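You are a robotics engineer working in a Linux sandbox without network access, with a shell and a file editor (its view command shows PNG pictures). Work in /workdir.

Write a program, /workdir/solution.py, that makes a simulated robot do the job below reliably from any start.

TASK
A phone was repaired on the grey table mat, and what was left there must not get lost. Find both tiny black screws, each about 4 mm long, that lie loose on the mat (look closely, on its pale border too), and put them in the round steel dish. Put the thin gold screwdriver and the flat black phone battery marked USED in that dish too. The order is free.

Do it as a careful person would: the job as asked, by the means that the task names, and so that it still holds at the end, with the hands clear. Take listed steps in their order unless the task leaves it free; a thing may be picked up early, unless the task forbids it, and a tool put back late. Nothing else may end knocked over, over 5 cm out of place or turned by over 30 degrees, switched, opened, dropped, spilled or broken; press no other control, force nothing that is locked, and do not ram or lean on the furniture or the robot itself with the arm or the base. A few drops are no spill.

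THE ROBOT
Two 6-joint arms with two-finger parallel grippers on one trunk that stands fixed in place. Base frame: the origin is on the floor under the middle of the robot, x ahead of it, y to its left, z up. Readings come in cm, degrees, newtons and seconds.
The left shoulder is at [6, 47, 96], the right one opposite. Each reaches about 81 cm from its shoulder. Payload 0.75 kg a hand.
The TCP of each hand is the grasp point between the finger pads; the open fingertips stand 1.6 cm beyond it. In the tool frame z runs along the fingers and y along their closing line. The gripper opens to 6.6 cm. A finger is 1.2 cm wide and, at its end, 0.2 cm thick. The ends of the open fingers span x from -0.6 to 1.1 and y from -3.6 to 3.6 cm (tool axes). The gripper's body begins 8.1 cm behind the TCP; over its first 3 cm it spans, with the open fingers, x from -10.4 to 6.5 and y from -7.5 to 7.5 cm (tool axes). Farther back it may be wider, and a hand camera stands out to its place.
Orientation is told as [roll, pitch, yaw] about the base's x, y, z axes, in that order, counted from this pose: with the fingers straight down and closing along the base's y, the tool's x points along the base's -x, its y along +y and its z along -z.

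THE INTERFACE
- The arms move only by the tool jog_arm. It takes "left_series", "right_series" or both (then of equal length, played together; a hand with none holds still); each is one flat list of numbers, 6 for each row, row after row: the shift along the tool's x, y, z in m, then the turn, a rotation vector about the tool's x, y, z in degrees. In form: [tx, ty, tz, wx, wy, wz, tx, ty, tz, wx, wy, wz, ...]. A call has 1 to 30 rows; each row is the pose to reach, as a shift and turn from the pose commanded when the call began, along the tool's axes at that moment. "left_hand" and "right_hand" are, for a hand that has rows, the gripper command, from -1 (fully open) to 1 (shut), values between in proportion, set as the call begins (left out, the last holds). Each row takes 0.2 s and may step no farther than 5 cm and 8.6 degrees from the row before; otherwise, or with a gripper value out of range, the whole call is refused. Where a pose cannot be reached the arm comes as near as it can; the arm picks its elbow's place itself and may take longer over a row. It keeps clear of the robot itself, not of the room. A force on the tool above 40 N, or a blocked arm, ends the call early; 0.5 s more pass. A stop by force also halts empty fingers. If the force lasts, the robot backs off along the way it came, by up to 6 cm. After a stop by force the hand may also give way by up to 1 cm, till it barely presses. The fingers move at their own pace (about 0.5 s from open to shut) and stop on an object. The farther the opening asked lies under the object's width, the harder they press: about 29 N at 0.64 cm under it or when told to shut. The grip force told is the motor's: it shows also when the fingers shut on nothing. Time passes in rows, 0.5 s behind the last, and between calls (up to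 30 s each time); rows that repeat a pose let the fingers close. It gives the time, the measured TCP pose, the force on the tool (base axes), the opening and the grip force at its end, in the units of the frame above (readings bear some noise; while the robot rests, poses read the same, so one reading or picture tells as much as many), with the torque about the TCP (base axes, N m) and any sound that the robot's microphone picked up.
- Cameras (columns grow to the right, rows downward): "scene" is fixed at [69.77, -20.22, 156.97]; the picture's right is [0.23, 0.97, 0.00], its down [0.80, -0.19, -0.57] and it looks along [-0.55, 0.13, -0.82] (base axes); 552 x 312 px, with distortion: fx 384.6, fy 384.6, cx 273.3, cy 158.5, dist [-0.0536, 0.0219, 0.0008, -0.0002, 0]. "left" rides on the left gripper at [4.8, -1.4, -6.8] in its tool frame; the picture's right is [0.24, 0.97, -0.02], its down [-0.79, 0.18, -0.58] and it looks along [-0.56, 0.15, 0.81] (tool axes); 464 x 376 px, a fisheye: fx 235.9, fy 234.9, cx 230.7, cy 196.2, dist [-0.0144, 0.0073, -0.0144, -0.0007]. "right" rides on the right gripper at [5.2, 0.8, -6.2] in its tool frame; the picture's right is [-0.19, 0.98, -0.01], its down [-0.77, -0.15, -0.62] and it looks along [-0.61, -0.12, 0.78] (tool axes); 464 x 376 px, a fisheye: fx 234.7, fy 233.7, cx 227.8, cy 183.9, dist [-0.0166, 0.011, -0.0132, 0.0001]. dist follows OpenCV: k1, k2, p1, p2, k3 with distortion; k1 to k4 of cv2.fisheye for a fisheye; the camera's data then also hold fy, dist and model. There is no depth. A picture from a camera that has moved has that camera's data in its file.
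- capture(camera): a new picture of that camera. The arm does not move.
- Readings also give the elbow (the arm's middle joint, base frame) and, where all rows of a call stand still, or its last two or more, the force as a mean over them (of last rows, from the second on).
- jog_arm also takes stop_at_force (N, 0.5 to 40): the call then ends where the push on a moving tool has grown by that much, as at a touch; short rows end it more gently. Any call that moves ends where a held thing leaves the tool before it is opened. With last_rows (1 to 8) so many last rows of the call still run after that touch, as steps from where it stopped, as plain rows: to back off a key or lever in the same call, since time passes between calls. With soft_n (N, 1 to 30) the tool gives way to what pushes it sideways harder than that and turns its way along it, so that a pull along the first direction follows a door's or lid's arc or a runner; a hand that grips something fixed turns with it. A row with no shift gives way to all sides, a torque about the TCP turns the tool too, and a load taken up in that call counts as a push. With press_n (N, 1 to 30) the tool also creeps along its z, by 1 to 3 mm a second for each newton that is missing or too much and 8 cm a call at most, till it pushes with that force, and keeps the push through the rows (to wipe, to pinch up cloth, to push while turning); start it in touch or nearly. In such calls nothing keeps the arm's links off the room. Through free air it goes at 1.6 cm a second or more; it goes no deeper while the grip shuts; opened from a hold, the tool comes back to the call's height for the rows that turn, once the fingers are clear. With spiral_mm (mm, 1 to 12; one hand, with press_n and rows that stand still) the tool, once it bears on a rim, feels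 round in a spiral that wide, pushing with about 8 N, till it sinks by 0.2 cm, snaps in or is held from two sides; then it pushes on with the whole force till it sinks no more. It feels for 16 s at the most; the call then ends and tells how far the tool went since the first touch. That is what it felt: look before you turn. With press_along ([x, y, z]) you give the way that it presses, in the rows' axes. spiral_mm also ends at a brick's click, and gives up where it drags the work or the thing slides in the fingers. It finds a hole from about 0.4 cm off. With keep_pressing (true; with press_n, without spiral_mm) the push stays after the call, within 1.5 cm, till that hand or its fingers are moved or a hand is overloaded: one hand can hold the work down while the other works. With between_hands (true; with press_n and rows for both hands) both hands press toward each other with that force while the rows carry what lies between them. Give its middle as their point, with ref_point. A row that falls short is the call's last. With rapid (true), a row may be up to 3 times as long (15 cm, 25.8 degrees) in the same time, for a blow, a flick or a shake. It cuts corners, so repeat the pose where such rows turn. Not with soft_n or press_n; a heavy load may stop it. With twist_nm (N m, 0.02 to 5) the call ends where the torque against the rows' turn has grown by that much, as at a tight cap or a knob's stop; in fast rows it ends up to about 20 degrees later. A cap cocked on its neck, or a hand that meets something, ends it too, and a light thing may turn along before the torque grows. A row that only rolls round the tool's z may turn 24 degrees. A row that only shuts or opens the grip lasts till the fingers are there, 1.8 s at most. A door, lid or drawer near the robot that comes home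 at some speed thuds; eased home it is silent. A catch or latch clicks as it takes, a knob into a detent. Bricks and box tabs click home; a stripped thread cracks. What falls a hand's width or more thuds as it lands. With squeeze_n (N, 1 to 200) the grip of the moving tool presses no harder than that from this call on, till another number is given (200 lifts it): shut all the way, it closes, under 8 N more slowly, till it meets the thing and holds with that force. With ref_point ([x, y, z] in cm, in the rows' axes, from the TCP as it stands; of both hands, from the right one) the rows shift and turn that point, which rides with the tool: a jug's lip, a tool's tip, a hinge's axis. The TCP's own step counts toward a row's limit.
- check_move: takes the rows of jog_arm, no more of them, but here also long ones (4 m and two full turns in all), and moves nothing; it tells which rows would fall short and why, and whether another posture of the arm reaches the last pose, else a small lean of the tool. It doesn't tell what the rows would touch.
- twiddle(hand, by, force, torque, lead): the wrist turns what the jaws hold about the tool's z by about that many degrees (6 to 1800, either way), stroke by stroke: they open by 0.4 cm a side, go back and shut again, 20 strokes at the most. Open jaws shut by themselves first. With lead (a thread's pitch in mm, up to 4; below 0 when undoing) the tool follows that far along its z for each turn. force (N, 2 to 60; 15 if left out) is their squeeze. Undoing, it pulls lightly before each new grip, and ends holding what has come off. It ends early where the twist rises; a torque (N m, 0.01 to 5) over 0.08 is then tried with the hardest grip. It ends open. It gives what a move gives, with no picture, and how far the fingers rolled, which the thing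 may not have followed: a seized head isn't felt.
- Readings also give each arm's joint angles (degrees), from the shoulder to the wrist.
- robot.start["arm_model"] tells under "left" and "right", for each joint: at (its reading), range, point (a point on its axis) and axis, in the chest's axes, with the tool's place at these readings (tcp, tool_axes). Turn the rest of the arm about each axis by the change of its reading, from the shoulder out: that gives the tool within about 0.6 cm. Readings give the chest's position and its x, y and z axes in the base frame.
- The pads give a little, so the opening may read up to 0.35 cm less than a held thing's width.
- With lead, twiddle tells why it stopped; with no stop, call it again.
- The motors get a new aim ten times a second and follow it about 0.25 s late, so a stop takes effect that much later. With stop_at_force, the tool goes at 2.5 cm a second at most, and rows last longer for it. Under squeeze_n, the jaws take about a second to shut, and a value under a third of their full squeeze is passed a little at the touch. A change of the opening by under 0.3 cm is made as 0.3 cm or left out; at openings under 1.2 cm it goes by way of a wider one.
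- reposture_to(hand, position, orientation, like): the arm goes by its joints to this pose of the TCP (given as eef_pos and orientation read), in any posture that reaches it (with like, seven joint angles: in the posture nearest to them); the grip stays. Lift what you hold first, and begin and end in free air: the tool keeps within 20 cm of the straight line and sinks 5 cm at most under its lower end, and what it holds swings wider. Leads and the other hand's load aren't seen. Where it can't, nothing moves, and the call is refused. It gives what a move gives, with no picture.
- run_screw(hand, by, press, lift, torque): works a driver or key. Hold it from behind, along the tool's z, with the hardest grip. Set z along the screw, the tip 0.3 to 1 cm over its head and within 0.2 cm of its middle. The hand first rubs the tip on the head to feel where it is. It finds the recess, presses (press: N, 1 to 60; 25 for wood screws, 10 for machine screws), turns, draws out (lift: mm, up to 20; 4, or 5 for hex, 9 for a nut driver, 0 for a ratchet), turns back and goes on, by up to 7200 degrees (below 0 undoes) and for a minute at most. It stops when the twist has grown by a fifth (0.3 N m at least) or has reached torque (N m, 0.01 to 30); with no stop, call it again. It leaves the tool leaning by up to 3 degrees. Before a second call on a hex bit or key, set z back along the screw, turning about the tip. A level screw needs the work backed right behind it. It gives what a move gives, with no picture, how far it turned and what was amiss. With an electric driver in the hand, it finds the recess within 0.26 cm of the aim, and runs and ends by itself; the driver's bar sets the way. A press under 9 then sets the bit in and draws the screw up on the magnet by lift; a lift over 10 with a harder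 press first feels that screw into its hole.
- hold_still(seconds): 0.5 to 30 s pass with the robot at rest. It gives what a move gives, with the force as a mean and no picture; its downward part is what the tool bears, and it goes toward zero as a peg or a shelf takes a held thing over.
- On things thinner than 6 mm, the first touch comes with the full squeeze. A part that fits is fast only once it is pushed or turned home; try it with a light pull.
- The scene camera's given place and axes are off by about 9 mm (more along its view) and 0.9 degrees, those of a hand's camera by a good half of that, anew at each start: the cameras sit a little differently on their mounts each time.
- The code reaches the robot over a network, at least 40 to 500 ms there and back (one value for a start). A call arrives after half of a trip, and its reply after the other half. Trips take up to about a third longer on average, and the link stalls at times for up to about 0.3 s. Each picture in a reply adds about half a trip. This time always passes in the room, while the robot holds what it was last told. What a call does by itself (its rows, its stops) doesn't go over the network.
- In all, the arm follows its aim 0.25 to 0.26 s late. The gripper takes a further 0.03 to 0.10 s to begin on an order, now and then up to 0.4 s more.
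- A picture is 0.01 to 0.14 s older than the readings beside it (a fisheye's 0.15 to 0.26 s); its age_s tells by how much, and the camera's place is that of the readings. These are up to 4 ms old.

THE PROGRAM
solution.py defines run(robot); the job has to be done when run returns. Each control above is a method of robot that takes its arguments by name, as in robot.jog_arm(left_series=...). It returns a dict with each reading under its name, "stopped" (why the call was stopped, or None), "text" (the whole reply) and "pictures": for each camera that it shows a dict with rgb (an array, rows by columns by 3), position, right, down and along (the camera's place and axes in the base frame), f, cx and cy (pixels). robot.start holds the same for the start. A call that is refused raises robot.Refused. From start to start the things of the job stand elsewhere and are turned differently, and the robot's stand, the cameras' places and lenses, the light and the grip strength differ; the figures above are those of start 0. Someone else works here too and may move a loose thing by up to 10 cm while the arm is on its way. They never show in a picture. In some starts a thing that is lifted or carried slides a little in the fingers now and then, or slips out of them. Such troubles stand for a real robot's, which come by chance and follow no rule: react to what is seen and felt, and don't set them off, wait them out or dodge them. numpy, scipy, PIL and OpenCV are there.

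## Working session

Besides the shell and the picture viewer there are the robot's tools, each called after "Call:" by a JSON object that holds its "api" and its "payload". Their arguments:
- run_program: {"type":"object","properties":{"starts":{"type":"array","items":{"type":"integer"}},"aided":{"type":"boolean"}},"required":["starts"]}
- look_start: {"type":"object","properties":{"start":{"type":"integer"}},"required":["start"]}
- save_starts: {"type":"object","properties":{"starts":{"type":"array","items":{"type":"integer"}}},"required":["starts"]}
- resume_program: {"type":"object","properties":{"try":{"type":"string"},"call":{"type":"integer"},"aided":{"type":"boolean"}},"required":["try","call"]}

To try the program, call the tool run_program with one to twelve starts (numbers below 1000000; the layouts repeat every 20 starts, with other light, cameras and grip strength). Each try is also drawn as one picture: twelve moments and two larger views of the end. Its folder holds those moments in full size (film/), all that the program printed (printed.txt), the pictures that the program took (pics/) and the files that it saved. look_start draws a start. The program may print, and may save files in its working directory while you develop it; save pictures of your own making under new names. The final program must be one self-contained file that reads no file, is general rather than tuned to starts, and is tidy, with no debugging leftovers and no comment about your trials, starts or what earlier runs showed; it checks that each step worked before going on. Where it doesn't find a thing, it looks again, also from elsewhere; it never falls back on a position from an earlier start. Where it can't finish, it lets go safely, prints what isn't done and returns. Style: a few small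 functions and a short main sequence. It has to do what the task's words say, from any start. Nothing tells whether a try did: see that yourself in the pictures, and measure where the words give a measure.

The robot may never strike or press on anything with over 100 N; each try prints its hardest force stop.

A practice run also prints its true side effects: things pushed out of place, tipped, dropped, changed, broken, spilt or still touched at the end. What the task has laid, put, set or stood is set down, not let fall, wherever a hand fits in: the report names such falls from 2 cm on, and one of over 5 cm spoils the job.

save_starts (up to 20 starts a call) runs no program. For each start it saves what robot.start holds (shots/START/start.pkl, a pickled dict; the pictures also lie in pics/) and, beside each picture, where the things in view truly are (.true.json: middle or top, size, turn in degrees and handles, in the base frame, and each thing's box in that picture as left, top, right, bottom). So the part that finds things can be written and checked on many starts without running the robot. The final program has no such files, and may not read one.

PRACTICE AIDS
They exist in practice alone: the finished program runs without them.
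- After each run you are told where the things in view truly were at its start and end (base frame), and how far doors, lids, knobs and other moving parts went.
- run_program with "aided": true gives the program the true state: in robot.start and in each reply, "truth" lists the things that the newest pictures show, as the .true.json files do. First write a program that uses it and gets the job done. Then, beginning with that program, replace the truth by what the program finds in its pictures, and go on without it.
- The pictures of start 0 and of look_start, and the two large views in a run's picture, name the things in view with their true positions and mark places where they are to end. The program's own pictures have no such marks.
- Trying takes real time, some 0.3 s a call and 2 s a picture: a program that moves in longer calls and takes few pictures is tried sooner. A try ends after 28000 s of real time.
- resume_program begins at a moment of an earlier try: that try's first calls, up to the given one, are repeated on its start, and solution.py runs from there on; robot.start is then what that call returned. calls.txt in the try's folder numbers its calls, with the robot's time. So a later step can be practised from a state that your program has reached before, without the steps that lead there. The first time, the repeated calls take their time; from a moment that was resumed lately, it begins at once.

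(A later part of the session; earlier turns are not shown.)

```bash
cd /workdir && ls && cat my/dv.py && ls runs | tail -20
```

```text
build.sh
my
pics
runs
shots
solution.py
src
start0
"""dv.py RUN x y z first last: crops of the dish from the pictures that look at it from close by"""
from replay import *
import sys,json,os
def dishviews(run,c,lo=0,hi=1e9,far=19):
    out=[]
    for f in sorted(glob.glob(f'/workdir/runs/{run}/pics/*t.json'),key=lambda f:int(os.path.basename(f).split('_')[0])):
        n=int(os.path.basename(f).split('_')[0]); d=json.load(open(f)); p=np.array(d['position'])
        if lo<=n<=hi and norm(p-c)<far and unit(c-p)@d['along']>0.8:
            d['rgb']=cv2.imread(f[:-4]+'png')[...,::-1]; d.setdefault('f',d.get('fx')); v=View(d); v.n=n; out.append(v)
    return out
def dcrop(v,c,size=400,text=''):
    half=v.lens['f']*np.arctan(7.5/norm(v.pose[:3,3]-c)); m=v.pixels(c); k=size/2/half
    im=cv2.warpAffine(v.rgb,np.array([[k,0,size/2-m[0]*k],[0,k,size/2-m[1]*k]]),(size,size),flags=cv2.INTER_CUBIC)
    im=np.ascontiguousarray(255*(np.clip(im,0,255)/max(np.percentile(im,99.5),1))**.8,np.float32)
    return cv2.putText(im,f'{text} {v.n}',(2,14),0,.5,(255,255,0))
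if __name__=='__main__':
    c=np.array(sys.argv[2:5],float); V=dishviews(sys.argv[1],c,int(sys.argv[5]),int(sys.argv[6])); print([v.n for v in V])
    save('a.png',tile([dcrop(v,c) for v in V[-9:]],3))
022_start55
022_start59
023_start55
024_start20
024_start23
024_start40
024_start55
024_start59
025_start64
025_start65
025_start67
025_start68
025_start69
025_start72
025_start75
025_start76
025_start79
025_start80
025_start86
025_start95
```

```bash
cd /workdir && sed -n 1,420p solution.py
```

```text
"""Put two tiny screws, a used battery and a screwdriver from a table mat into a steel dish.

The print on the mat tells where each picture was truly taken, and the outline of the fingers tells
where they truly stand before their camera. So all work is done in the mat's frame: cm and degrees,
origin in the middle of its top, x across it, y along it, z up. Poses are 4 x 4 matrices.
"""
from collections import namedtuple
from contextlib import suppress
from copy import copy
from itertools import product

import cv2
import numpy as np
from numpy.linalg import inv, norm
from scipy import fft, ndimage
from scipy.optimize import lsq_linear
from scipy.spatial.transform import Rotation

TABLE_HEIGHTS = (77.0, 72.0, 82.0)        # first guesses only; the height is measured
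MAT, PANEL = (19.5, 29.7), (14.25, 24.7)  # half sizes of the mat and of its grey panel
HIGH, LOW, CLEAR = 17.0, 7.0, 6.3         # the fingertips' heights for an overview, a close look and crossing the mat
OVER_RIM = 1.1                            # how much higher than the dish a thing is carried
FULL_OPENING = 6.6


# ---------------------------------------------------------------- geometry

def pose(position=(0, 0, 0), axes=np.eye(3)):
    matrix = np.eye(4)
    matrix[:3, :3], matrix[:3, 3] = axes, position
    return matrix


def turn(axes, degrees):
    return pose(axes=Rotation.from_euler(axes, degrees, degrees=True).as_matrix())


def nudge(change):
    """The pose for six numbers: a shift and a rotation vector."""
    return pose(change[:3], cv2.Rodrigues(np.radians(change[3:]))[0])


def twist(matrix):
    """The six numbers of a pose, as nudge takes them."""
    return np.r_[matrix[:3, 3], Rotation.from_matrix(matrix[:3, :3]).as_rotvec(degrees=True)]


def lying(place, height=0.0):
    """The pose of something level at (x, y, yaw)."""
    return nudge([place[0], place[1], height, 0, 0, place[2]])


def raised(matrix, height):
    return pose([0, 0, height]) @ matrix


def above(matrix, height):
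    """The pose, raised if it is lower than this height."""
    return raised(matrix, max(height - matrix[2, 3], 0))


def moved(matrix, points):
    return np.asarray(points) @ matrix[:3, :3].T + matrix[:3, 3]


def edges(corners, step):
    """Short pieces (n x 2 x 3) along a line of corners; seen by a camera, the paler side is on their right."""
    corners = np.asarray(corners, float)
    run = np.r_[0, np.cumsum(norm(np.diff(corners, axis=0), axis=1))]
    at = np.arange(step / 2, run[-1] - 0.02, step)[:, None] + [0, 0.02]
    return np.dstack([np.interp(at, run, column) for column in corners.T])


def oval(x, y, half_x, half_y, z=0.0, step=0.4):
    angle = np.radians(np.arange(0, 361, 2))
    return edges(np.c_[x + half_x * np.cos(angle), y + half_y * np.sin(angle), z + 0 * angle], step)


def oblong(half_x, half_y, radius, z=0.0, step=0.4):
    angle = np.radians(np.arange(0.5, 361))
    rays = np.c_[np.cos(angle), np.sin(angle)]
    return edges(np.c_[np.sign(rays) * [half_x - radius, half_y - radius] + radius * rays, z + 0 * angle], step)


def beyond(xy, half, radius=0.0):
    """How far points lie outside a rounded oblong about the origin; negative inside."""
    over = np.abs(xy) - np.subtract(half, radius)
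    return norm(np.maximum(over, 0), axis=-1) + np.minimum(over.max(axis=-1), 0) - radius


def mat_print():
    """Edges of the mat's print: the grey panel and, on it, a plate, a spoon and a fork's handle."""
    bowl = oval(-2.88, 5.66, 2.16, -1.62)
    handles = [edges([[2.9 + 1.6 * side, y - side * half, 0], [2.9 - 1.6 * side, y - side * half, 0]], 0.4)
               for y, half in ((5.69, 0.6), (-6.96, 0.55)) for side in (1, -1)]
    return np.vstack([oblong(*PANEL, 2.3), oval(1.03, -0.5, 3.66, -3.68), bowl[bowl[:, 0, 0] < -1.2], *handles])


def finger_edges(opening):
    """The outline of both fingers as their camera sees it, in the fingertips' frame."""
    lines = [([[-2.44, 0.53, -5.5], [-0.54, 0.015, -0.15]], 0.25), ([[-0.41, 0, 0], [0.44, 0, 0]], 0.085),
             ([[0.5, 0.25, -0.08], [1.09, 1.505, -3.0]], 0.18)]
    return np.vstack([edges((np.add(ends, [0, opening / 2, 0]) * [1, side, 1])[::-side], step)
                      for ends, step in lines for side in (1, -1)])


def finger_hulls(opening):
    """Points round each of the two fingers (2 x n x 3), in the fingertips' frame."""
    one = [[x, opening / 2 + y, -up] for up in np.arange(0, 6.1, 0.5)
           for x in (-0.5 - 0.36 * up, 0.5 + 0.2 * up + 0.45 * max(up - 3.5, 0)) for y in (0, 0.22 + 0.43 * up)]
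    return np.array([one, np.multiply(one, [1, -1, 1])])


def hand_points(opening):
    """Points round the fingers, the gripper's body and its camera, in the fingertips' frame."""
    return np.vstack([*finger_hulls(opening), *product((-3.5, 3), (-7.5, -4, 0, 4, 7.5), [-9.7]),
                      *product((-11.5, -7), (-2.5, 2.5), [-9.7]), *product((3.5, 6.8), (-3.5, 0, 3.5), [-7.0])])


PRINT = mat_print()
DOWN = turn("y", 180)            # fingers straight down
TIPS = pose([0.37, 0, 1.66])     # the middle between the fingers' ends, from the TCP


class Grid:
    """A raster of square cells on a level plane; rows run along x."""

    def __init__(self, low, high, cell):
        self.low, self.cell = np.array(low, float), cell
        self.xy = np.dstack(np.meshgrid(*(np.arange(a, b, cell) for a, b in zip(low, high)), indexing="ij"))
        self.shape = self.xy.shape[:2]

    def points(self, z):
        return np.dstack([self.xy, np.full(self.shape, z)])

    def peak(self, values):
        at = np.unravel_index(np.argmax(values), self.shape)
        return values[at], self.xy[at]


# ---------------------------------------------------------------- pictures

def blurred(image, sigma):
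    return cv2.GaussianBlur(image.astype(np.float32), (0, 0), sigma)


def slopes(image):
    return np.dstack([cv2.Sobel(image, cv2.CV_32F, *order) / 8 for order in ((1, 0), (0, 1))])


def sample(image, pixels, outside=0.0, how=cv2.INTER_LINEAR):
    return cv2.remap(image, pixels.astype(np.float32), None, how, borderValue=(outside,) * 4)


class View:
    """A picture with its lens and the pose of its camera."""

    def __init__(self, picture):
        self.lens = picture
        self.rgb = np.asarray(picture["rgb"], np.float32)
        self.grey = blurred(self.rgb @ [0.5, 0.25, 0.25], 0.8)
        axes = np.c_[picture["right"], picture["down"], picture["along"]]
        self.told = self.pose = pose(picture["position"], Rotation.from_matrix(axes).as_matrix())
        self.clear = np.ones(self.grey.shape, np.float32)    # 0 where the hand or the lens mount hides the room

    def golden(self):
        """The same view, in which gold is pale and all else is dark."""
        view, smooth = copy(self), blurred(self.rgb, 0.8) + 8
        view.grey = blurred(np.minimum(100 * smooth[..., 1] / smooth[..., 2], 145), 0.6)
        return view

    def image_of(self, points):
        """Pixels of points in the camera's own frame; far outside the picture where the lens doesn't reach."""
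        x, y, z = np.moveaxis(points, -1, 0)
        k, off_axis = self.lens["dist"], np.hypot(x, y) + 1e-9
        angle = np.arctan2(off_axis, z)
        if self.lens["model"] == "fisheye":
            radius, limit = angle * np.polyval([k[3], k[2], k[1], k[0], 1], angle ** 2), 1.4
        else:
            radius, limit = np.tan(angle) * np.polyval([k[4], k[1], k[0], 1], np.tan(angle) ** 2), 0.95
        scale = np.where(angle < limit, radius, 4.0) / off_axis
        return np.stack([self.lens["cx"] + self.lens["f"] * x * scale,
                         self.lens["cy"] + self.lens["fy"] * y * scale], axis=-1)

    def pixels(self, points):
        return self.image_of(moved(inv(self.pose), points))

    def from_above(self, image, grid, z):
        """An image of this view laid onto a grid at height z; NaN where it isn't seen."""
        pixels = self.pixels(grid.points(z))
        flat = sample(image, pixels, np.nan)
        flat[sample(self.clear, pixels) < 0.99] = np.nan
        return flat

    def cover(self, solids, margin):
        """Mask of the pixels that convex solids hide."""
        mask = np.zeros(self.grey.shape, np.uint8)
        for points in solids:
            cv2.fillConvexPoly(mask, cv2.convexHull(np.round(self.pixels(points)).astype(np.int32)), 1)
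        return cv2.dilate(mask, np.ones((2 * margin + 1,) * 2, np.uint8)) > 0


def photograph(robot, camera):
    return View(robot.capture(camera=camera)["pictures"][camera])


def nearest_edges(view, pieces, reach, sided):
    """Look across each piece (in pixels) for a parallel edge. Gives the normals, the distances and which were found."""
    along = pieces[:, 1] - pieces[:, 0]
    along /= norm(along, axis=1, keepdims=True) + 1e-9
    normal = along[:, ::-1] * [-1, 1]
    offsets = np.arange(-np.ceil(reach) - 1, np.ceil(reach) + 1.1, 0.5)
    pixels = pieces[:, :1] + offsets[:, None] * normal[:, None]
    slope = sample(slopes(view.grey), pixels, how=cv2.INTER_CUBIC)
    across, aslant = np.einsum("nok,nk->no", slope, normal), np.einsum("nok,nk->no", slope, along)
    across = across if sided else np.abs(across)
    contrast = across / (sample(view.grey, pixels) + 20) * (sample(view.clear, pixels) > 0.99)
    before, here, after = across[:, :-2], across[:, 1:-1], across[:, 2:]
    crest = ((contrast > 0.03) & (np.abs(aslant) < 0.35 * across))[:, 1:-1] & (here >= before) & (here > after)
    merit = crest * (np.minimum(contrast, 0.15) * np.exp(-(offsets / reach) ** 2))[:, 1:-1]
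    best = np.arange(len(pieces)), merit.argmax(axis=1)
    fine = (before - after)[best] / np.minimum((before - 2 * here + after)[best], -1e-6) / 4
    return normal, offsets[best[1] + 1] + fine, merit[best] > 0


Fit = namedtuple("Fit", "values covariance matched")


def fit_edges(view, outline, prior, covariance, sided=True, first=None):
    """Refine the values for which outline(values), edges in the camera's frame, lies on the picture's edges."""
    values, firmness = np.array(prior if first is None else first, float), inv(covariance)
    reach = None
    for _ in range(10):
        pieces = view.image_of(outline(values))
        shifts = np.dstack([(view.image_of(outline(values + step)[:, 0]) - pieces[:, 0]) / 0.01
                            for step in 0.01 * np.eye(len(values))])
        inside = sample(view.clear, pieces[:, :1])[:, 0] > 0
        if not inside.any():
            return Fit(np.array(prior, float), covariance, inside)
        if reach is None:
            doubt = np.sqrt(np.einsum("nki,ij,nkj->n", shifts[inside], covariance, shifts[inside]))
            reach = np.clip(1.5 * np.median(doubt), 4, 35)
        normal, gap, found = nearest_edges(view, pieces, reach, sided)
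        effect, step = np.einsum("nk,nki->ni", normal, shifts) * inside[:, None], np.zeros(len(values))
        for scale in (reach, reach / 2, reach / 3):
            weight = found * inside / (scale * (1 + ((gap - effect @ step) / scale) ** 2)) ** 2
            total = effect.T * weight @ effect + firmness
            step = np.linalg.solve(total, effect.T @ (weight * gap) - firmness @ (values - prior))
        values, reach = values + step, max(0.7 * reach, 2)
    return Fit(values, inv(total), found & inside & (np.abs(gap - effect @ step) < 0.8))


def edge_field(view, grid, z, order):
    """Directions of a view's edges on a grid, as complex numbers; order 2 forgets which side is the paler one."""
    flat = view.from_above(np.log(view.grey + 20), grid, z)
    slope = np.nan_to_num(slopes(flat)) @ [1j, 1]
    return np.minimum(np.abs(slope) / 0.1, 1) * np.exp(1j * order * np.angle(slope))


def match_outlines(field, grid, outlines, order):
    """For each outline, a map of how well it agrees with an edge field when centred on each cell."""
    size = [fft.next_fast_len(n + int(np.abs(outlines[0]).max() / grid.cell) + 8) for n in grid.shape]
    spectrum = fft.fft2(ndimage.gaussian_filter(field, 1.0), size)
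    for outline in outlines:
        stencil = np.zeros(size, complex)
        normals = np.angle((outline[:, 1, :2] - outline[:, 0, :2]) @ [-1j, 1])
        np.add.at(stencil, tuple(np.round(outline[:, 0, :2] / grid.cell).astype(int).T), np.exp(1j * order * normals))
        yield fft.ifft2(spectrum * fft.fft2(stencil).conj()).real[:grid.shape[0], :grid.shape[1]] / len(outline)


def guess_mats(views, height):
    """The likeliest poses of the mat (base frame): by each view alone, and by all together."""
    grid, yaws = Grid((-10, -130), (130, 130), 0.7), range(0, 360, 4)
    outlines = [moved(turn("z", yaw), PRINT) for yaw in yaws]
    fields = [edge_field(view, grid, height, 1) for view in views]
    for field in [*fields, ndimage.gaussian_filter(sum(fields), 1.2)]:
        peaks = [(*grid.peak(scores), yaw) for scores, yaw in zip(match_outlines(field, grid, outlines, 1), yaws)]
        for _ in range(3):
            _, xy, yaw = max(peaks, key=lambda peak: peak[0])
            peaks = [(score * (norm(other - xy) > 8), other, angle) for score, other, angle in peaks]
            yield from (lying([*xy, yaw + flip], height) for flip in (0, 180))


def find_mat(views):
    """The mat's pose in the base frame, on which the views agree best, or None."""
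    doubt = np.diag([2.0, 2.0, 2.0, 2.0, 2.0, 4.0]) ** 2
    for height in TABLE_HEIGHTS:
        rated = []
        for guess in guess_mats(views, height):
            fits = [fit_edges(view, lambda x: moved(inv(view.told) @ guess @ nudge(x), PRINT), np.zeros(6), doubt)
                    for view in views]
            support = [max(fit.matched.sum() - 50, 1e-3) for fit in fits]
            change = np.average([fit.values for fit in fits], axis=0, weights=support)
            rated.append((sum(support), guess @ lying(change[[0, 1, 5]], change[2])))
        support, mat = max(rated, key=lambda entry: entry[0])
        if support > 230:
            return mat
    return None


# ---------------------------------------------------------------- arms

JOINTS = [0, 1, 3, 4, 5, 6]    # of the seven readings: swivel, shoulder, elbow, forearm, wrist, roll
LAG = np.array([[-0.16, -1.5, -0.45, -0.15, -0.2, -0.2],    # by how much a joint trails its command, turning back
                [0.16, 0.4, 0.45, 0.15, 0.2, 0.2]])         # and turning forward
LAG_SPREAD = np.array([0.6, 1.8, 0.8, 0.8, 0.8, 1.0])
PLAY = np.array([0.1, 0.5, 0.6, 0.25, 0.25, 0.5])           # a joint is not turned back for less than this
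LEAST_ELBOW, STRAIGHT_ELBOW, STRETCHED_ELBOW = 22.0, 42.0, 58.0
WRIST = np.array([0, 0, -21.6])                             # in the fingertips' frame
ERROR_SIZES = np.array([1.2] * 3 + [2.5] * 3 + [0.5, 0.8, 0.8, 1.5, 1.5, 2.0] + [0.4] * 3 + [0.5] * 3)
ERROR_DRIFT = np.array([0.03, 0.03, 0, 0, 0, 0.03] + [0] * 6 + [0.03] * 3 + [0.06] * 3)    # the mat may creep
SHUT = 0.06                                                 # a smaller opening feels empty
NOTHING = np.zeros((0, 3))


class Trouble(Exception):
    """A step did not work."""


class Stopped(Trouble):
    """The robot ended a move early."""


class Slipped(Trouble):
    """A held thing left the fingers."""


class NoWay(Trouble):
    """No arm can take a pose that would do."""


class NotFound(Trouble):
    """A thing was looked for everywhere in vain."""


def solve(forward, target, joints, low=-np.inf, high=np.inf):
    """The joint angles near the given ones for which forward comes closest to the target pose."""
    for _ in range(30):
        back = inv(forward(joints))
        effect = np.array([twist(back @ forward(joints + step)) / 0.01 for step in 0.01 * np.eye(6)]).T
        step = lsq_linear(effect, twist(back @ target), (low - joints, high - joints), method="bvls").x
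        joints = (joints + step * 15 / max(np.abs(step[:5]).max(), 15) + 180) % 360 - 180
        if np.abs(step).max() < 0.01:
            break
    return joints


class Hand:
    """An arm with its gripper and camera. Each picture of the mat teaches it the errors of its readings."""

    def __init__(self, robot, side):
        self.robot, self.side, self.mat = robot, side, np.eye(4)
        model, chest = robot.start["arm_model"][side], np.array(robot.start["chest position"])
        self.home, limits, self.axes = (np.array(model[key])[JOINTS] for key in ("at", "range", "axis"))
        self.low, self.high = limits[:, 0] + 2, limits[:, 1] - 2
        self.low[2] = LEAST_ELBOW
        self.pivots = np.array(model["point"])[JOINTS] + chest
        self.home_pose = pose(model["tcp"] + chest, Rotation.from_matrix(np.transpose(model["tool_axes"])).as_matrix())
        self.mount = inv(self.home_pose) @ View(robot.start["pictures"][side]).told
        self.errors, self.doubt = np.zeros(18), np.diag(ERROR_SIZES ** 2)    # of the base, the joints and the camera
        self.fingers = inv(self.mount) @ TIPS                                # the fingertips in the camera's frame
        self.aim, self.lag = self.home.copy(), LAG.copy()                    # the joints as last commanded
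        self.heading = np.zeros(6, int)                                      # 1 where a joint last turned forward
        self.load = NOTHING                                                  # points of a held thing, from the tips
        self.mat_sightings, self.fingers_found, self.stalled = 0, False, False
        self.read(robot.start)

    def forward(self, joints):
        """The TCP in the base frame, as the robot would read it."""
        result = np.eye(4)
        for axis, pivot, angle in zip(self.axes, self.pivots, np.radians(joints - self.home)):
            rotation = cv2.Rodrigues(axis * angle)[0]
            result = result @ pose(pivot - rotation @ pivot, rotation)
        return result @ self.home_pose

    def camera(self, joints, errors):
        return nudge(errors[:6]) @ inv(self.mat) @ self.forward(joints + errors[6:12]) @ self.mount @ nudge(errors[12:])

    def tips(self, joints=None):
        """The true pose of the fingertips over the mat."""
        return self.camera(self.joints if joints is None else joints, self.errors) @ self.fingers

    def shoulder(self):
        return moved(nudge(self.errors[:6]) @ inv(self.mat), self.pivots[1])

    def goal(self, tips):
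        """The joint angles that bring the fingertips closest to this pose."""
        joints = solve(self.tips, tips, self.joints, np.r_[self.low[:5], -np.inf], np.r_[self.high[:5], np.inf])
        return np.clip(joints, self.low, self.high)

    def reaches(self, tips):
        joints = self.goal(tips)
        spare = np.minimum(joints - self.low, self.high - joints).min()
        return spare > 6 and np.allclose(self.tips(joints), tips, atol=0.02)

    def read(self, reply):
        def reading(name):
            return np.array(reply[f"{self.side}_{name}"], float)
        told = pose(reading("eef_pos")) @ turn("xyz", reading("orientation")) @ DOWN
        self.joints = solve(self.forward, told, reading("joint angles")[JOINTS])
        self.opening, self.push = float(reading("opening")), reading("ft_force")[2]

    def look(self):
        """A new picture, with the camera's true pose."""
        view = photograph(self.robot, self.side)
        self.joints = solve(self.forward, view.told @ inv(self.mount), self.joints)
        view.pose = self.camera(self.joints, self.errors)
        self.fingers_found = self.fingers_found or self.find_fingers(view)
        solids = [hull[i:i + 8] for hull in finger_hulls(self.opening) for i in range(0, len(hull) - 4, 4)]
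        view.clear[view.cover([moved(self.tips(), solid) for solid in [*solids, self.load] if len(solid)], 4)] = 0
        rows, columns = np.indices(view.grey.shape)
        view.clear[np.hypot(columns - view.lens["cx"], rows - view.lens["cy"]) > 0.92 * view.lens["f"]] = 0
        guesses = np.random.default_rng(0).normal(0, 0.6 * ERROR_SIZES, (0 if self.mat_sightings else 12, 18))
        fit = max((fit_edges(view, lambda x: moved(inv(self.camera(self.joints, x)), PRINT), self.errors,
                             self.doubt + np.diag(ERROR_DRIFT ** 2), first=first) for first in [self.errors, *guesses]),
                  key=lambda fit: fit.matched.sum())
        if fit.matched.sum() > (30 if self.mat_sightings else 140):
            self.errors, self.doubt, self.mat_sightings = fit.values, fit.covariance, self.mat_sightings + 1
        view.pose = self.camera(self.joints, self.errors)
        return view
```

```bash
cd /workdir && sed -n 420,780p solution.py
```

```text
        return view

    def find_fingers(self, view):
        """Measure where the fingers stand before the camera. Tells whether their outline was found."""
        outline, told, sizes = finger_edges(self.opening), inv(self.mount) @ TIPS, np.array([0.5] * 3 + [0.35] * 3)
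        fit = max((fit_edges(view, lambda x: moved(nudge(x) @ told, outline), np.zeros(6), np.diag(sizes ** 2),
                             first=first) for first in np.random.default_rng(0).normal(0, 0.7 * sizes, (10, 6))),
                  key=lambda fit: fit.matched.sum())
        ends = [fit.matched[(outline[:, 0, 2] == 0) & (outline[:, 0, 1] * side > 0)].sum() for side in (1, -1)]
        if fit.matched.sum() < 60 or min(ends) < 5:
            return False
        self.fingers = nudge(fit.values) @ told
        return True

    def command(self, path, **options):
        """Command these joint angles, one set for each row."""
        back = inv(self.forward(self.aim))
        rows = np.array([twist(back @ self.forward(joints)) for joints in path]) / [100, 100, 100, 1, 1, 1]
        try:
            reply = self.robot.jog_arm(**{f"{self.side}_series": rows.ravel().tolist()}, **options)
        except self.robot.Refused as refusal:
            raise Trouble(f"the {self.side} arm refused: {refusal}") from refusal
        self.read(reply)
        self.aim = path[-1]
        stop = reply["stopped"] or ("out of reach" if "out of reach" in reply["text"] else None)
        if stop:
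            self.settle(self.joints + LAG[0])
        if len(self.load) and ("left the tool" in str(stop) or self.opening < np.ptp(self.load[:, 1]) - 0.5):
            self.load = NOTHING
            raise Slipped(f"the {self.side} hand has lost what it held")
        if stop:
            raise Stopped(f"the {self.side} arm: {stop}")

    def settle(self, joints):
        """Rows count from the last command, which a stop changes. This gives a known command afresh."""
        target, self.aim = self.forward(joints), self.joints
        angles = Rotation.from_matrix((target @ inv(DOWN))[:3, :3]).as_euler("xyz", degrees=True)
        with suppress(self.robot.Refused):
            reply = self.robot.reposture_to(hand=self.side, position=target[:3, 3].tolist(),
                                            orientation=angles.tolist(), like=np.insert(joints, 2, 0).tolist())
            self.read(reply)
            self.aim = self.joints if reply["stopped"] else joints

    def glide(self, goal, pace, in_turn=False):
        """One smooth move. Each joint's command runs ahead by as much as that joint has lately trailed."""
        way = goal - self.joints
        self.heading = np.where(np.abs(way) > PLAY, way > 0, self.heading)
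        if in_turn and goal[2] - way[2] / 2 < STRETCHED_ELBOW:
            self.heading[1:3] = self.heading[1 + np.abs(way[1:3]).argmax()]
        lag = self.lag[self.heading, range(6)]
        poses = [self.forward(joints) for joints in np.linspace(self.joints, goal, 9)]
        steps = np.array([twist(inv(a) @ b) for a, b in zip(poses, poses[1:])]).reshape(8, 2, 3)
        count = int(4 * np.pi * (norm(steps, axis=2) / [pace, 2 * pace]).max()) + 1
        shares = (1 - np.cos(np.linspace(0, np.pi, count + 1))) / 2
        path = [(self.aim + self.joints + lag) / 2, *(self.joints + lag + np.outer([*shares, 1], way))]
        for first in range(0, len(path), 24):
            self.command(path[first:first + 24])
        self.lag[self.heading, range(6)] += 0.5 * (goal - self.joints) * ((way > 0) == self.heading)
        self.lag = np.clip(self.lag, LAG - LAG_SPREAD, LAG + LAG_SPREAD)

    def turn_joints(self, goal, pace):
        """Go to these joint angles.

        As a stretched arm draws back, the friction of shoulder and elbow turning against each other reads as a hard
        push. So there they take turns in small steps, first the one that lifts the hand.
        """
        start, way = self.joints, goal - self.joints
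        if not self.stalled and (way[2] < 0 or start[2] > (STRAIGHT_ELBOW if len(self.load) else STRETCHED_ELBOW)):
            return self.glide(goal, pace)
        elbows = [elbow for elbow in np.arange(STRETCHED_ELBOW, LEAST_ELBOW, -4.5)
                  if min(start[2], goal[2]) + 1.5 < elbow < max(start[2], goal[2]) - 1.5]
        for share in [*sorted((elbow - start[2]) / way[2] for elbow in elbows), 1]:
            stage = start + share * way
            up, down = sorted((stage - self.joints)[1:3])
            if stage[2] + self.joints[2] < 2 * STRETCHED_ELBOW and up < -0.5 and down > 0.5:
                lifted = np.minimum(stage, self.joints)
                self.glide(np.r_[stage[0], lifted[1:3], stage[3], stage[4] + down, stage[5]], pace, in_turn=True)
            self.glide(stage, pace, in_turn=True)

    def travel(self, goal, pace=3.5):
        """Go to these joint angles through free air, and go on if friction stops the stretched arm."""
        for tries_left in range(5, -1, -1):
            try:
                return self.turn_joints(goal, pace)
            except Stopped:
                if not tries_left or self.joints[2] > STRETCHED_ELBOW:
                    raise
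                self.stalled = True

    def go(self, tips, within=0.6, pace=3.5):
        """Bring the fingertips to a pose in free air, correcting until they are that close."""
        for _ in range(4):
            self.travel(self.goal(tips), pace)
            if norm((self.tips() - tips)[:3, 3]) < within:
                return

    def rise(self, height):
        """Go straight up until the fingertips are this high over the mat."""
        tips = self.tips()
        for level in (min(tips[2, 3] + 1.5, height), height):
            if self.tips()[2, 3] < height - 0.4:
                self.go(above(tips, level), pace=1.5)
        if self.tips()[2, 3] < height - 1.0:
            raise Trouble(f"the {self.side} hand does not rise")

    def cross(self, tips, clearance=CLEAR, within=0.6):
        """Go over to above a pose, with no part of the hand or its load dipping under the clearance."""
        shape = np.vstack([hand_points(self.opening), self.load])
        ends = [self.goal(above(end, clearance)) for end in (self.tips(), tips)]
        lowest = min(moved(self.tips(joints), shape)[:, 2].min() for joints in np.linspace(*ends, 9))
        height = clearance + max(clearance - lowest, 0)
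        self.rise(height)
        self.go(above(tips, height), within, pace=2.0 if len(self.load) else 3.5)

    def descend(self, tips, height):
        """Go straight down in short steps to a height over a pose, and give that pose as it was aimed at.

        Small errors are left to the wrist, so that the large joints need not turn back against their friction.
        """
        off = np.clip(moved(tips, WRIST) - moved(self.tips(), WRIST), -0.4, 0.4)
        swing = nudge(np.degrees([0, 0, 0, off[1], -off[0], 0]) / norm(WRIST))
        tips = pose(tips[:3, 3], (swing @ tips)[:3, :3])
        for level in tips[2, 3] + height + np.array([7.0, 4.2, 2.2, 0.8, 0.0]):
            if self.tips()[2, 3] > level + 0.4:
                self.turn_joints(self.goal(above(tips, level)), pace=1.5)
            if self.tips()[2, 3] > level + 0.9 and self.push > 16:
                raise Trouble(f"the {self.side} hand met something on its way down")
        return tips

    def touch(self, tips, margin):
        """Go down until the hand rests lightly on something, which is due within this margin of the pose."""
        tips = self.descend(tips, margin)
        lag, free = self.lag[self.heading, range(6)], self.push
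        for height in np.arange(margin - 0.12, -tips[2, 3] - 1.0, -0.12):
            self.command([self.goal(raised(tips, height)) + lag])
            short = self.tips()[2, 3] - tips[2, 3] - height
            if short > 0.35 or (short > 0.08 and self.push > free + 3.5):
                return self.command([self.goal(raised(tips, height + short - 0.05)) + lag])
        raise Trouble(f"the {self.side} hand touched nothing")

    def grip(self, opening, squeeze=200):
        self.command([self.aim] * 2, **{f"{self.side}_hand": 1 - 2 * opening / FULL_OPENING}, squeeze_n=squeeze)

    def release(self, opening):
        self.load = NOTHING
        self.grip(opening)

    def park(self, swing=0):
        """Draw the hand back to its shoulder, high over the table."""
        goal = solve(self.forward, pose(self.pivots[1]) @ turn("z", swing) @ pose([28, 0, 13]) @ DOWN, self.home)
        self.travel(goal)
        self.settle(goal)
        self.lag = LAG.copy()


# ---------------------------------------------------------------- finding things

def flat_edges(corners, step=0.25):
    return edges([[x, y, 0] for x, y in corners], step)


LABEL = np.vstack([    # the battery's black field, its white heading and its bar code
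    flat_edges([(-3.3, -2.75), (2, -2.75), (2, 2.75), (-3.3, 2.75), (-3.3, -2.75)]),
    flat_edges([(2.1, 2.75), (3.3, 2.75), (3.3, -2.75), (2.1, -2.75)]),
    flat_edges([(-2.9, -0.5), (-2.9, 2.5), (-1.8, 2.5), (-1.8, -0.5), (-2.9, -0.5)])])
HANDLE = np.vstack([    # the screwdriver's gold handle and its cap
    flat_edges([(3.35, -0.15), (2.05, -0.4), (-3.85, -0.4), (-3.85, 0.4), (2.05, 0.4), (3.35, 0.15)], 0.15),
    flat_edges([(-4.6, 0.38), (-4.6, -0.38), (-5.45, -0.38), (-5.45, 0.38), (-4.6, 0.38)], 0.08)])
PROFILE = np.array([[0.845, 0.27], [0.95, 0.92], [1, 1]])    # the dish's floor, lip and rim, by its radius and height


def dish_outline(place):
    return np.vstack([oval(0, 0, 1, 1, z, 0.08) * [radius, radius, 1]
                      for radius, z in PROFILE * place[2:]]) + [*place[:2], 0]


def dish_floor(dish):
    return 0.33 * dish[3]


def in_dish(dish, place):
    return norm(place[:2] - dish[:2]) < PROFILE[0, 0] * dish[2]


# To find a thing: its outline at a place (x, y, yaw or radius, height), the yaws or radii to try, the score that
# hints at it and the one that proves it. To take it: its half size, the spots along it to hold, and the opening.
Kind = namedtuple("Kind", "name height outline trials hint proof half holds opening", defaults=[None] * 7)
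DISH = Kind("dish", 4.2, dish_outline, list(np.arange(6.2, 8.9, 0.15)), hint=0.25, proof=0.3)
BATTERY = Kind("battery", 0.35, lambda place: moved(lying(place, place[3]), LABEL), range(0, 360, 4),
               hint=0.34, proof=0.48, half=(3.3, 2.75), holds=(0.0, -1.3, 1.3), opening=FULL_OPENING)
DRIVER = Kind("screwdriver", 0.45, lambda place: moved(lying(place, place[3]), HANDLE), range(0, 360, 3),
              hint=0.36, proof=0.33, half=(5.45, 0.4), holds=(-1.0, -2.2, 0.2), opening=2.0)
SCREW = Kind("screw", 0.1, hint=1.35, proof=1.7, half=(0.15, 0.15), holds=(0.0,), opening=1.6)
FINE = Grid(-np.add(MAT, 1), np.add(MAT, 1), 0.07)


def sight(kind, views, place):
    """The exact place of a thing, if the views show it at about this place; else None."""
    if kind is SCREW:
        return sight_screw(views, place)
    doubt = np.diag([0.3, 0.3, kind.trials[1] - kind.trials[0], min(0.15 * place[3], 0.3)]) ** 2
    seen = shown = False
    for view in views:
        view = view.golden() if kind is DRIVER else view
        place, doubt, matched = fit_edges(view, lambda x: moved(inv(view.pose), kind.outline(x)), place,
                                          doubt + np.diag([0.1, 0.1, 0, 0]) ** 2, sided=kind is not DISH)
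        seen, shown = seen | matched, shown | (sample(view.clear, view.pixels(kind.outline(place)))[:, 0] > 0)
    return place if seen.mean() > kind.proof * max(shown.mean(), 0.4) else None


def locate(kind, views, ground=0.0):
    """The place (x, y, yaw or radius, height) of the dish, battery or screwdriver anywhere on the mat, or None."""
    grid, order = Grid(-np.add(MAT, 3), np.add(MAT, 3), 0.2), 2 if kind is DISH else 1
    outlines = np.array([kind.outline([0, 0, trial, ground + kind.height]) for trial in kind.trials])
    heights, maps = outlines[0, :, 0, 2].round(2), []
    for z in np.unique(heights):
        fields = [edge_field(view.golden() if kind is DRIVER else view, grid, z, order) for view in views]
        maps.append(list(match_outlines(np.mean(fields, axis=0), grid, outlines[:, heights == z], order)))
    maps = np.mean(maps, axis=0) * (beyond(grid.xy, MAT) < 0)
    best = maps.max(axis=(1, 2)).argmax()
    score, xy = grid.peak(maps[best])
    return sight(kind, views, np.r_[xy, kind.trials[best], ground + kind.height]) if score > kind.hint else None


def dot_contrast(flat, grid):
    """By how much each cell differs from both its row and its column (squared). Edges and lines give little."""
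    plains = [ndimage.median_filter(flat, line) for line in ((1, 19), (19, 1))]
    both = np.array([blurred(((flat - plain) / (plain + 20)) ** 2, 1.5) for plain in plains])
    along_edge = np.choose((np.abs(grid.xy) - PANEL).argmax(axis=2), both)    # across it, a screw blends in
    return np.where(np.abs(beyond(grid.xy, PANEL, 2.3)) < 0.7, along_edge, both.min(axis=0))


def specks(view, grid, ground, dish=None):
    """Weighted maps of a view: how much each cell stands out, how unlike bare mat it is, and the weight itself."""
    if dish is not None:
        view = copy(view)
        view.clear = view.clear * ~view.cover([dish_outline(dish)[:, 0]], 1)
    flat = view.from_above(blurred(view.rgb.mean(axis=2), 0.5), grid, ground + SCREW.height)
    seen, flat = cv2.erode(np.uint8(np.isfinite(flat)), np.ones((19, 19))), np.nan_to_num(flat)
    contrast, off_panel = dot_contrast(flat, grid), beyond(grid.xy, PANEL, 2.3)
    slope = 3 * norm(slopes(blurred(np.log(flat + 20), 1.5)), axis=2)
    slope[(np.abs(off_panel) < 0.4) | (beyond(grid.xy, MAT, 1.5) > -0.4)] = 0
    black = flat < 0.55 * np.median(np.r_[flat[(seen > 0) & (off_panel < 0)], 0])
    busy = np.maximum(contrast, slope ** 2 - 0.002) + 0.04 * black    # soft shadows do not count
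    distance = norm(grid.points(ground) - view.pose[:3, 3], axis=2)
    return np.array([contrast, busy, seen]) * seen * (15 / distance) ** 4 * (distance < 26)


def speck_scores(maps):
    """How many times more each cell stands out than anything in a ring round it. Only lone specks score high."""
    contrast, busy = np.sqrt(maps[:2] / (maps[2] + 0.1)).astype(np.float32)
    ring = np.uint8(np.abs(np.hypot(*np.mgrid[-12:13, -12:13]) - 10.5) < 2)
    around = cv2.dilate(busy, ring)
    return contrast / (0.01 + around + 15 * around ** 2) * cv2.erode(np.uint8(maps[2] > 0), ring)


def sight_screw(views, place):
    """Where a screw is expected, it only has to be clearly the strongest speck near by."""
    grid = Grid(place[:2] - 2.5, place[:2] + 2.5, FINE.cell)
    contrast, _, weight = sum(specks(view, grid, place[3] - SCREW.height) for view in views)
    contrast = np.sqrt(contrast / (weight + 0.1))
    peak, xy = grid.peak(contrast * (norm(grid.xy - place[:2], axis=2) < 0.8))
    off = norm(grid.xy - xy, axis=2)
    if peak < SCREW.proof * (0.005 + contrast[(off > 0.55) & (off < 0.9)].max()):
        return None
    return np.r_[np.average(grid.xy[off < 0.35], axis=0, weights=contrast[off < 0.35] ** 4), place[2:]]


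# ---------------------------------------------------------------- choosing poses

LEANS = range(0, 41, 4)
PLINTH_FRONT, PLINTH_TOP = 19.0, 87.0    # the robot's own base plate with a margin, in the base frame


def direction(vector):
    return np.degrees(np.arctan2(vector[1], vector[0]))


def unit(vector):
    return vector / norm(vector)


def bearing(hand, xy):
    return direction(xy[:2] - hand.shoulder()[:2])


def pointing(hand, point, yaw, lean):
    """The fingertips at a point, with the wrist leant toward the shoulder to reach farther."""
    outward = bearing(hand, point)
    return lying([*point[:2], outward], point[2]) @ nudge([0, 0, 0, 0, -lean, 0]) @ lying([0, 0, yaw - outward]) @ DOWN


def cheapest(options, purpose):
    """Of (cost, hand, pose of the fingertips), the hand and pose of the cheapest that can be reached.

    A stretched arm and a rolled wrist add to the cost.
    """
    def total(option):
        cost, hand, tips = option
        arm = moved(tips, WRIST) - hand.shoulder()
        return cost + max(norm(arm) - 53.5, 0) ** 2 + abs((direction(tips[:, 0]) - direction(arm)) % 360 - 180) / 20

    within = [option for option in options if norm(moved(option[2], WRIST) - option[1].shoulder()) < 60.5]
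    for _, hand, tips in sorted(within, key=total):
        points = moved(hand.mat @ tips, hand_points(FULL_OPENING))
        clear = np.all((points[:, 0] > PLINTH_FRONT) | (points[:, 2] > PLINTH_TOP))
        if clear and hand.reaches(above(tips, CLEAR)) and hand.reaches(tips):
            return hand, tips
    raise NoWay(f"there is no way to {purpose}")


def dish_gap(dish, points, inside):
    """The least room between the dish's wall and points that come straight down inside or outside it."""
    (radii, heights), off = (PROFILE * dish[2:]).T, norm(points[:, :2] - dish[:2], axis=1)
    sideways = np.interp(points[:, 2], heights[:2], radii[:2]) - off if inside else off - dish[2]
    return np.maximum(sideways, points[:, 2] - dish[3]).min()


def viewpoints(hands, point, distance, twisted):
    """Ways to look at a point from a distance, with the wrist rolled by about the given angle."""
    for (rank, hand), lean, extra in product(enumerate(hands), LEANS, (0, -30, 30, -60, 60)):
        tips = pointing(hand, point, bearing(hand, point) + twisted + extra, lean) @ pose([0, 0, -distance])
        yield lean / 2 + abs(extra) / 4 + 12 * rank, hand, above(tips, LOW)


def grasps(hands, kind, place, dish):
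    """Ways to take a thing, clear of the dish, if possible upright and with a hand that also reaches the dish."""
    shape, yaws = hand_points(kind.opening), range(0, 360, 15 if kind is SCREW else 180)
    tilts = (0, -6, 6, -12, 12) if kind is DRIVER else (0,)
    for hold, yaw, tilt, pitch in product(kind.holds, yaws, tilts, (0, -5, 5, -10, 10, -16, 16, -24, 24)):
        tips = lying(place) @ lying([hold, 0, yaw]) @ nudge([0, 0, 0, tilt, pitch, 0]) @ pose([0, 0, -0.4]) @ DOWN
        tips = raised(tips, -moved(tips, shape)[:, 2].min())
        room = dish_gap(dish, moved(tips, shape), inside=False)
        cost = abs(pitch) + pitch ** 2 / 10 + 2.5 * abs(tilt) + 10 * abs(hold - kind.holds[0]) - 15 * min(room, 1.0)
        if room > 0.05:
            for hand in hands:
                yield cost + max(norm(dish[:2] - hand.shoulder()[:2]) - 57, 0) ** 2 / 4, hand, tips


def placings(hand, kind, grasp, dish, floor, screws):
    """Ways to set a held thing down in the dish, clear of the wall and of the screws, which go toward the side."""
    shape = np.vstack([hand.load, hand_points(kind.opening)])
    screws = np.array([[*xy, floor] for xy in [*screws, dish[:2] + 99]])
    offsets, step = ((2.6, 3.2, 3.6, 4.0, 4.4), 20) if kind is SCREW else ((0.1, 0.5, 1.0, 1.6), 45)
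    for lean, yaw in product(LEANS[:10], bearing(hand, dish) + np.arange(-150, 151, 30)):
        middle = pointing(hand, np.r_[dish[:2], floor], yaw, lean)
        middle[:3, 3] += np.r_[dish[:2] - (middle @ grasp)[:2, 3], floor - moved(middle, shape)[:, 2].min()]
        fall = (middle @ grasp)[2, 3] - floor
        for off, angle in product(offsets, np.radians(range(0, 360, step))):
            tips = pose([off * np.cos(angle), off * np.sin(angle), 0]) @ middle
            points = moved(tips, shape)
            wall = dish_gap(dish, points, inside=True)
            if wall > 0 and fall < 1.7:
                fingers = norm(points[len(hand.load):, None] - screws, axis=2).min()    # opening, they would flick one
                apart = beyond(moved(inv(tips @ grasp), screws)[:, :2], kind.half).min()
                aside = 2 * min(apart, 8) - 4 * off if kind is SCREW else off
                room = 32 * min(wall, 0.9) ** 0.5 + 35 * min(fingers, 1.6) ** 0.5 + 12 * min(apart, 0.8)
                yield lean / 2 + lean ** 2 / 40 + 5 * fall + aside - room, hand, tips


def strokes(hands, start, way, yaw):
```

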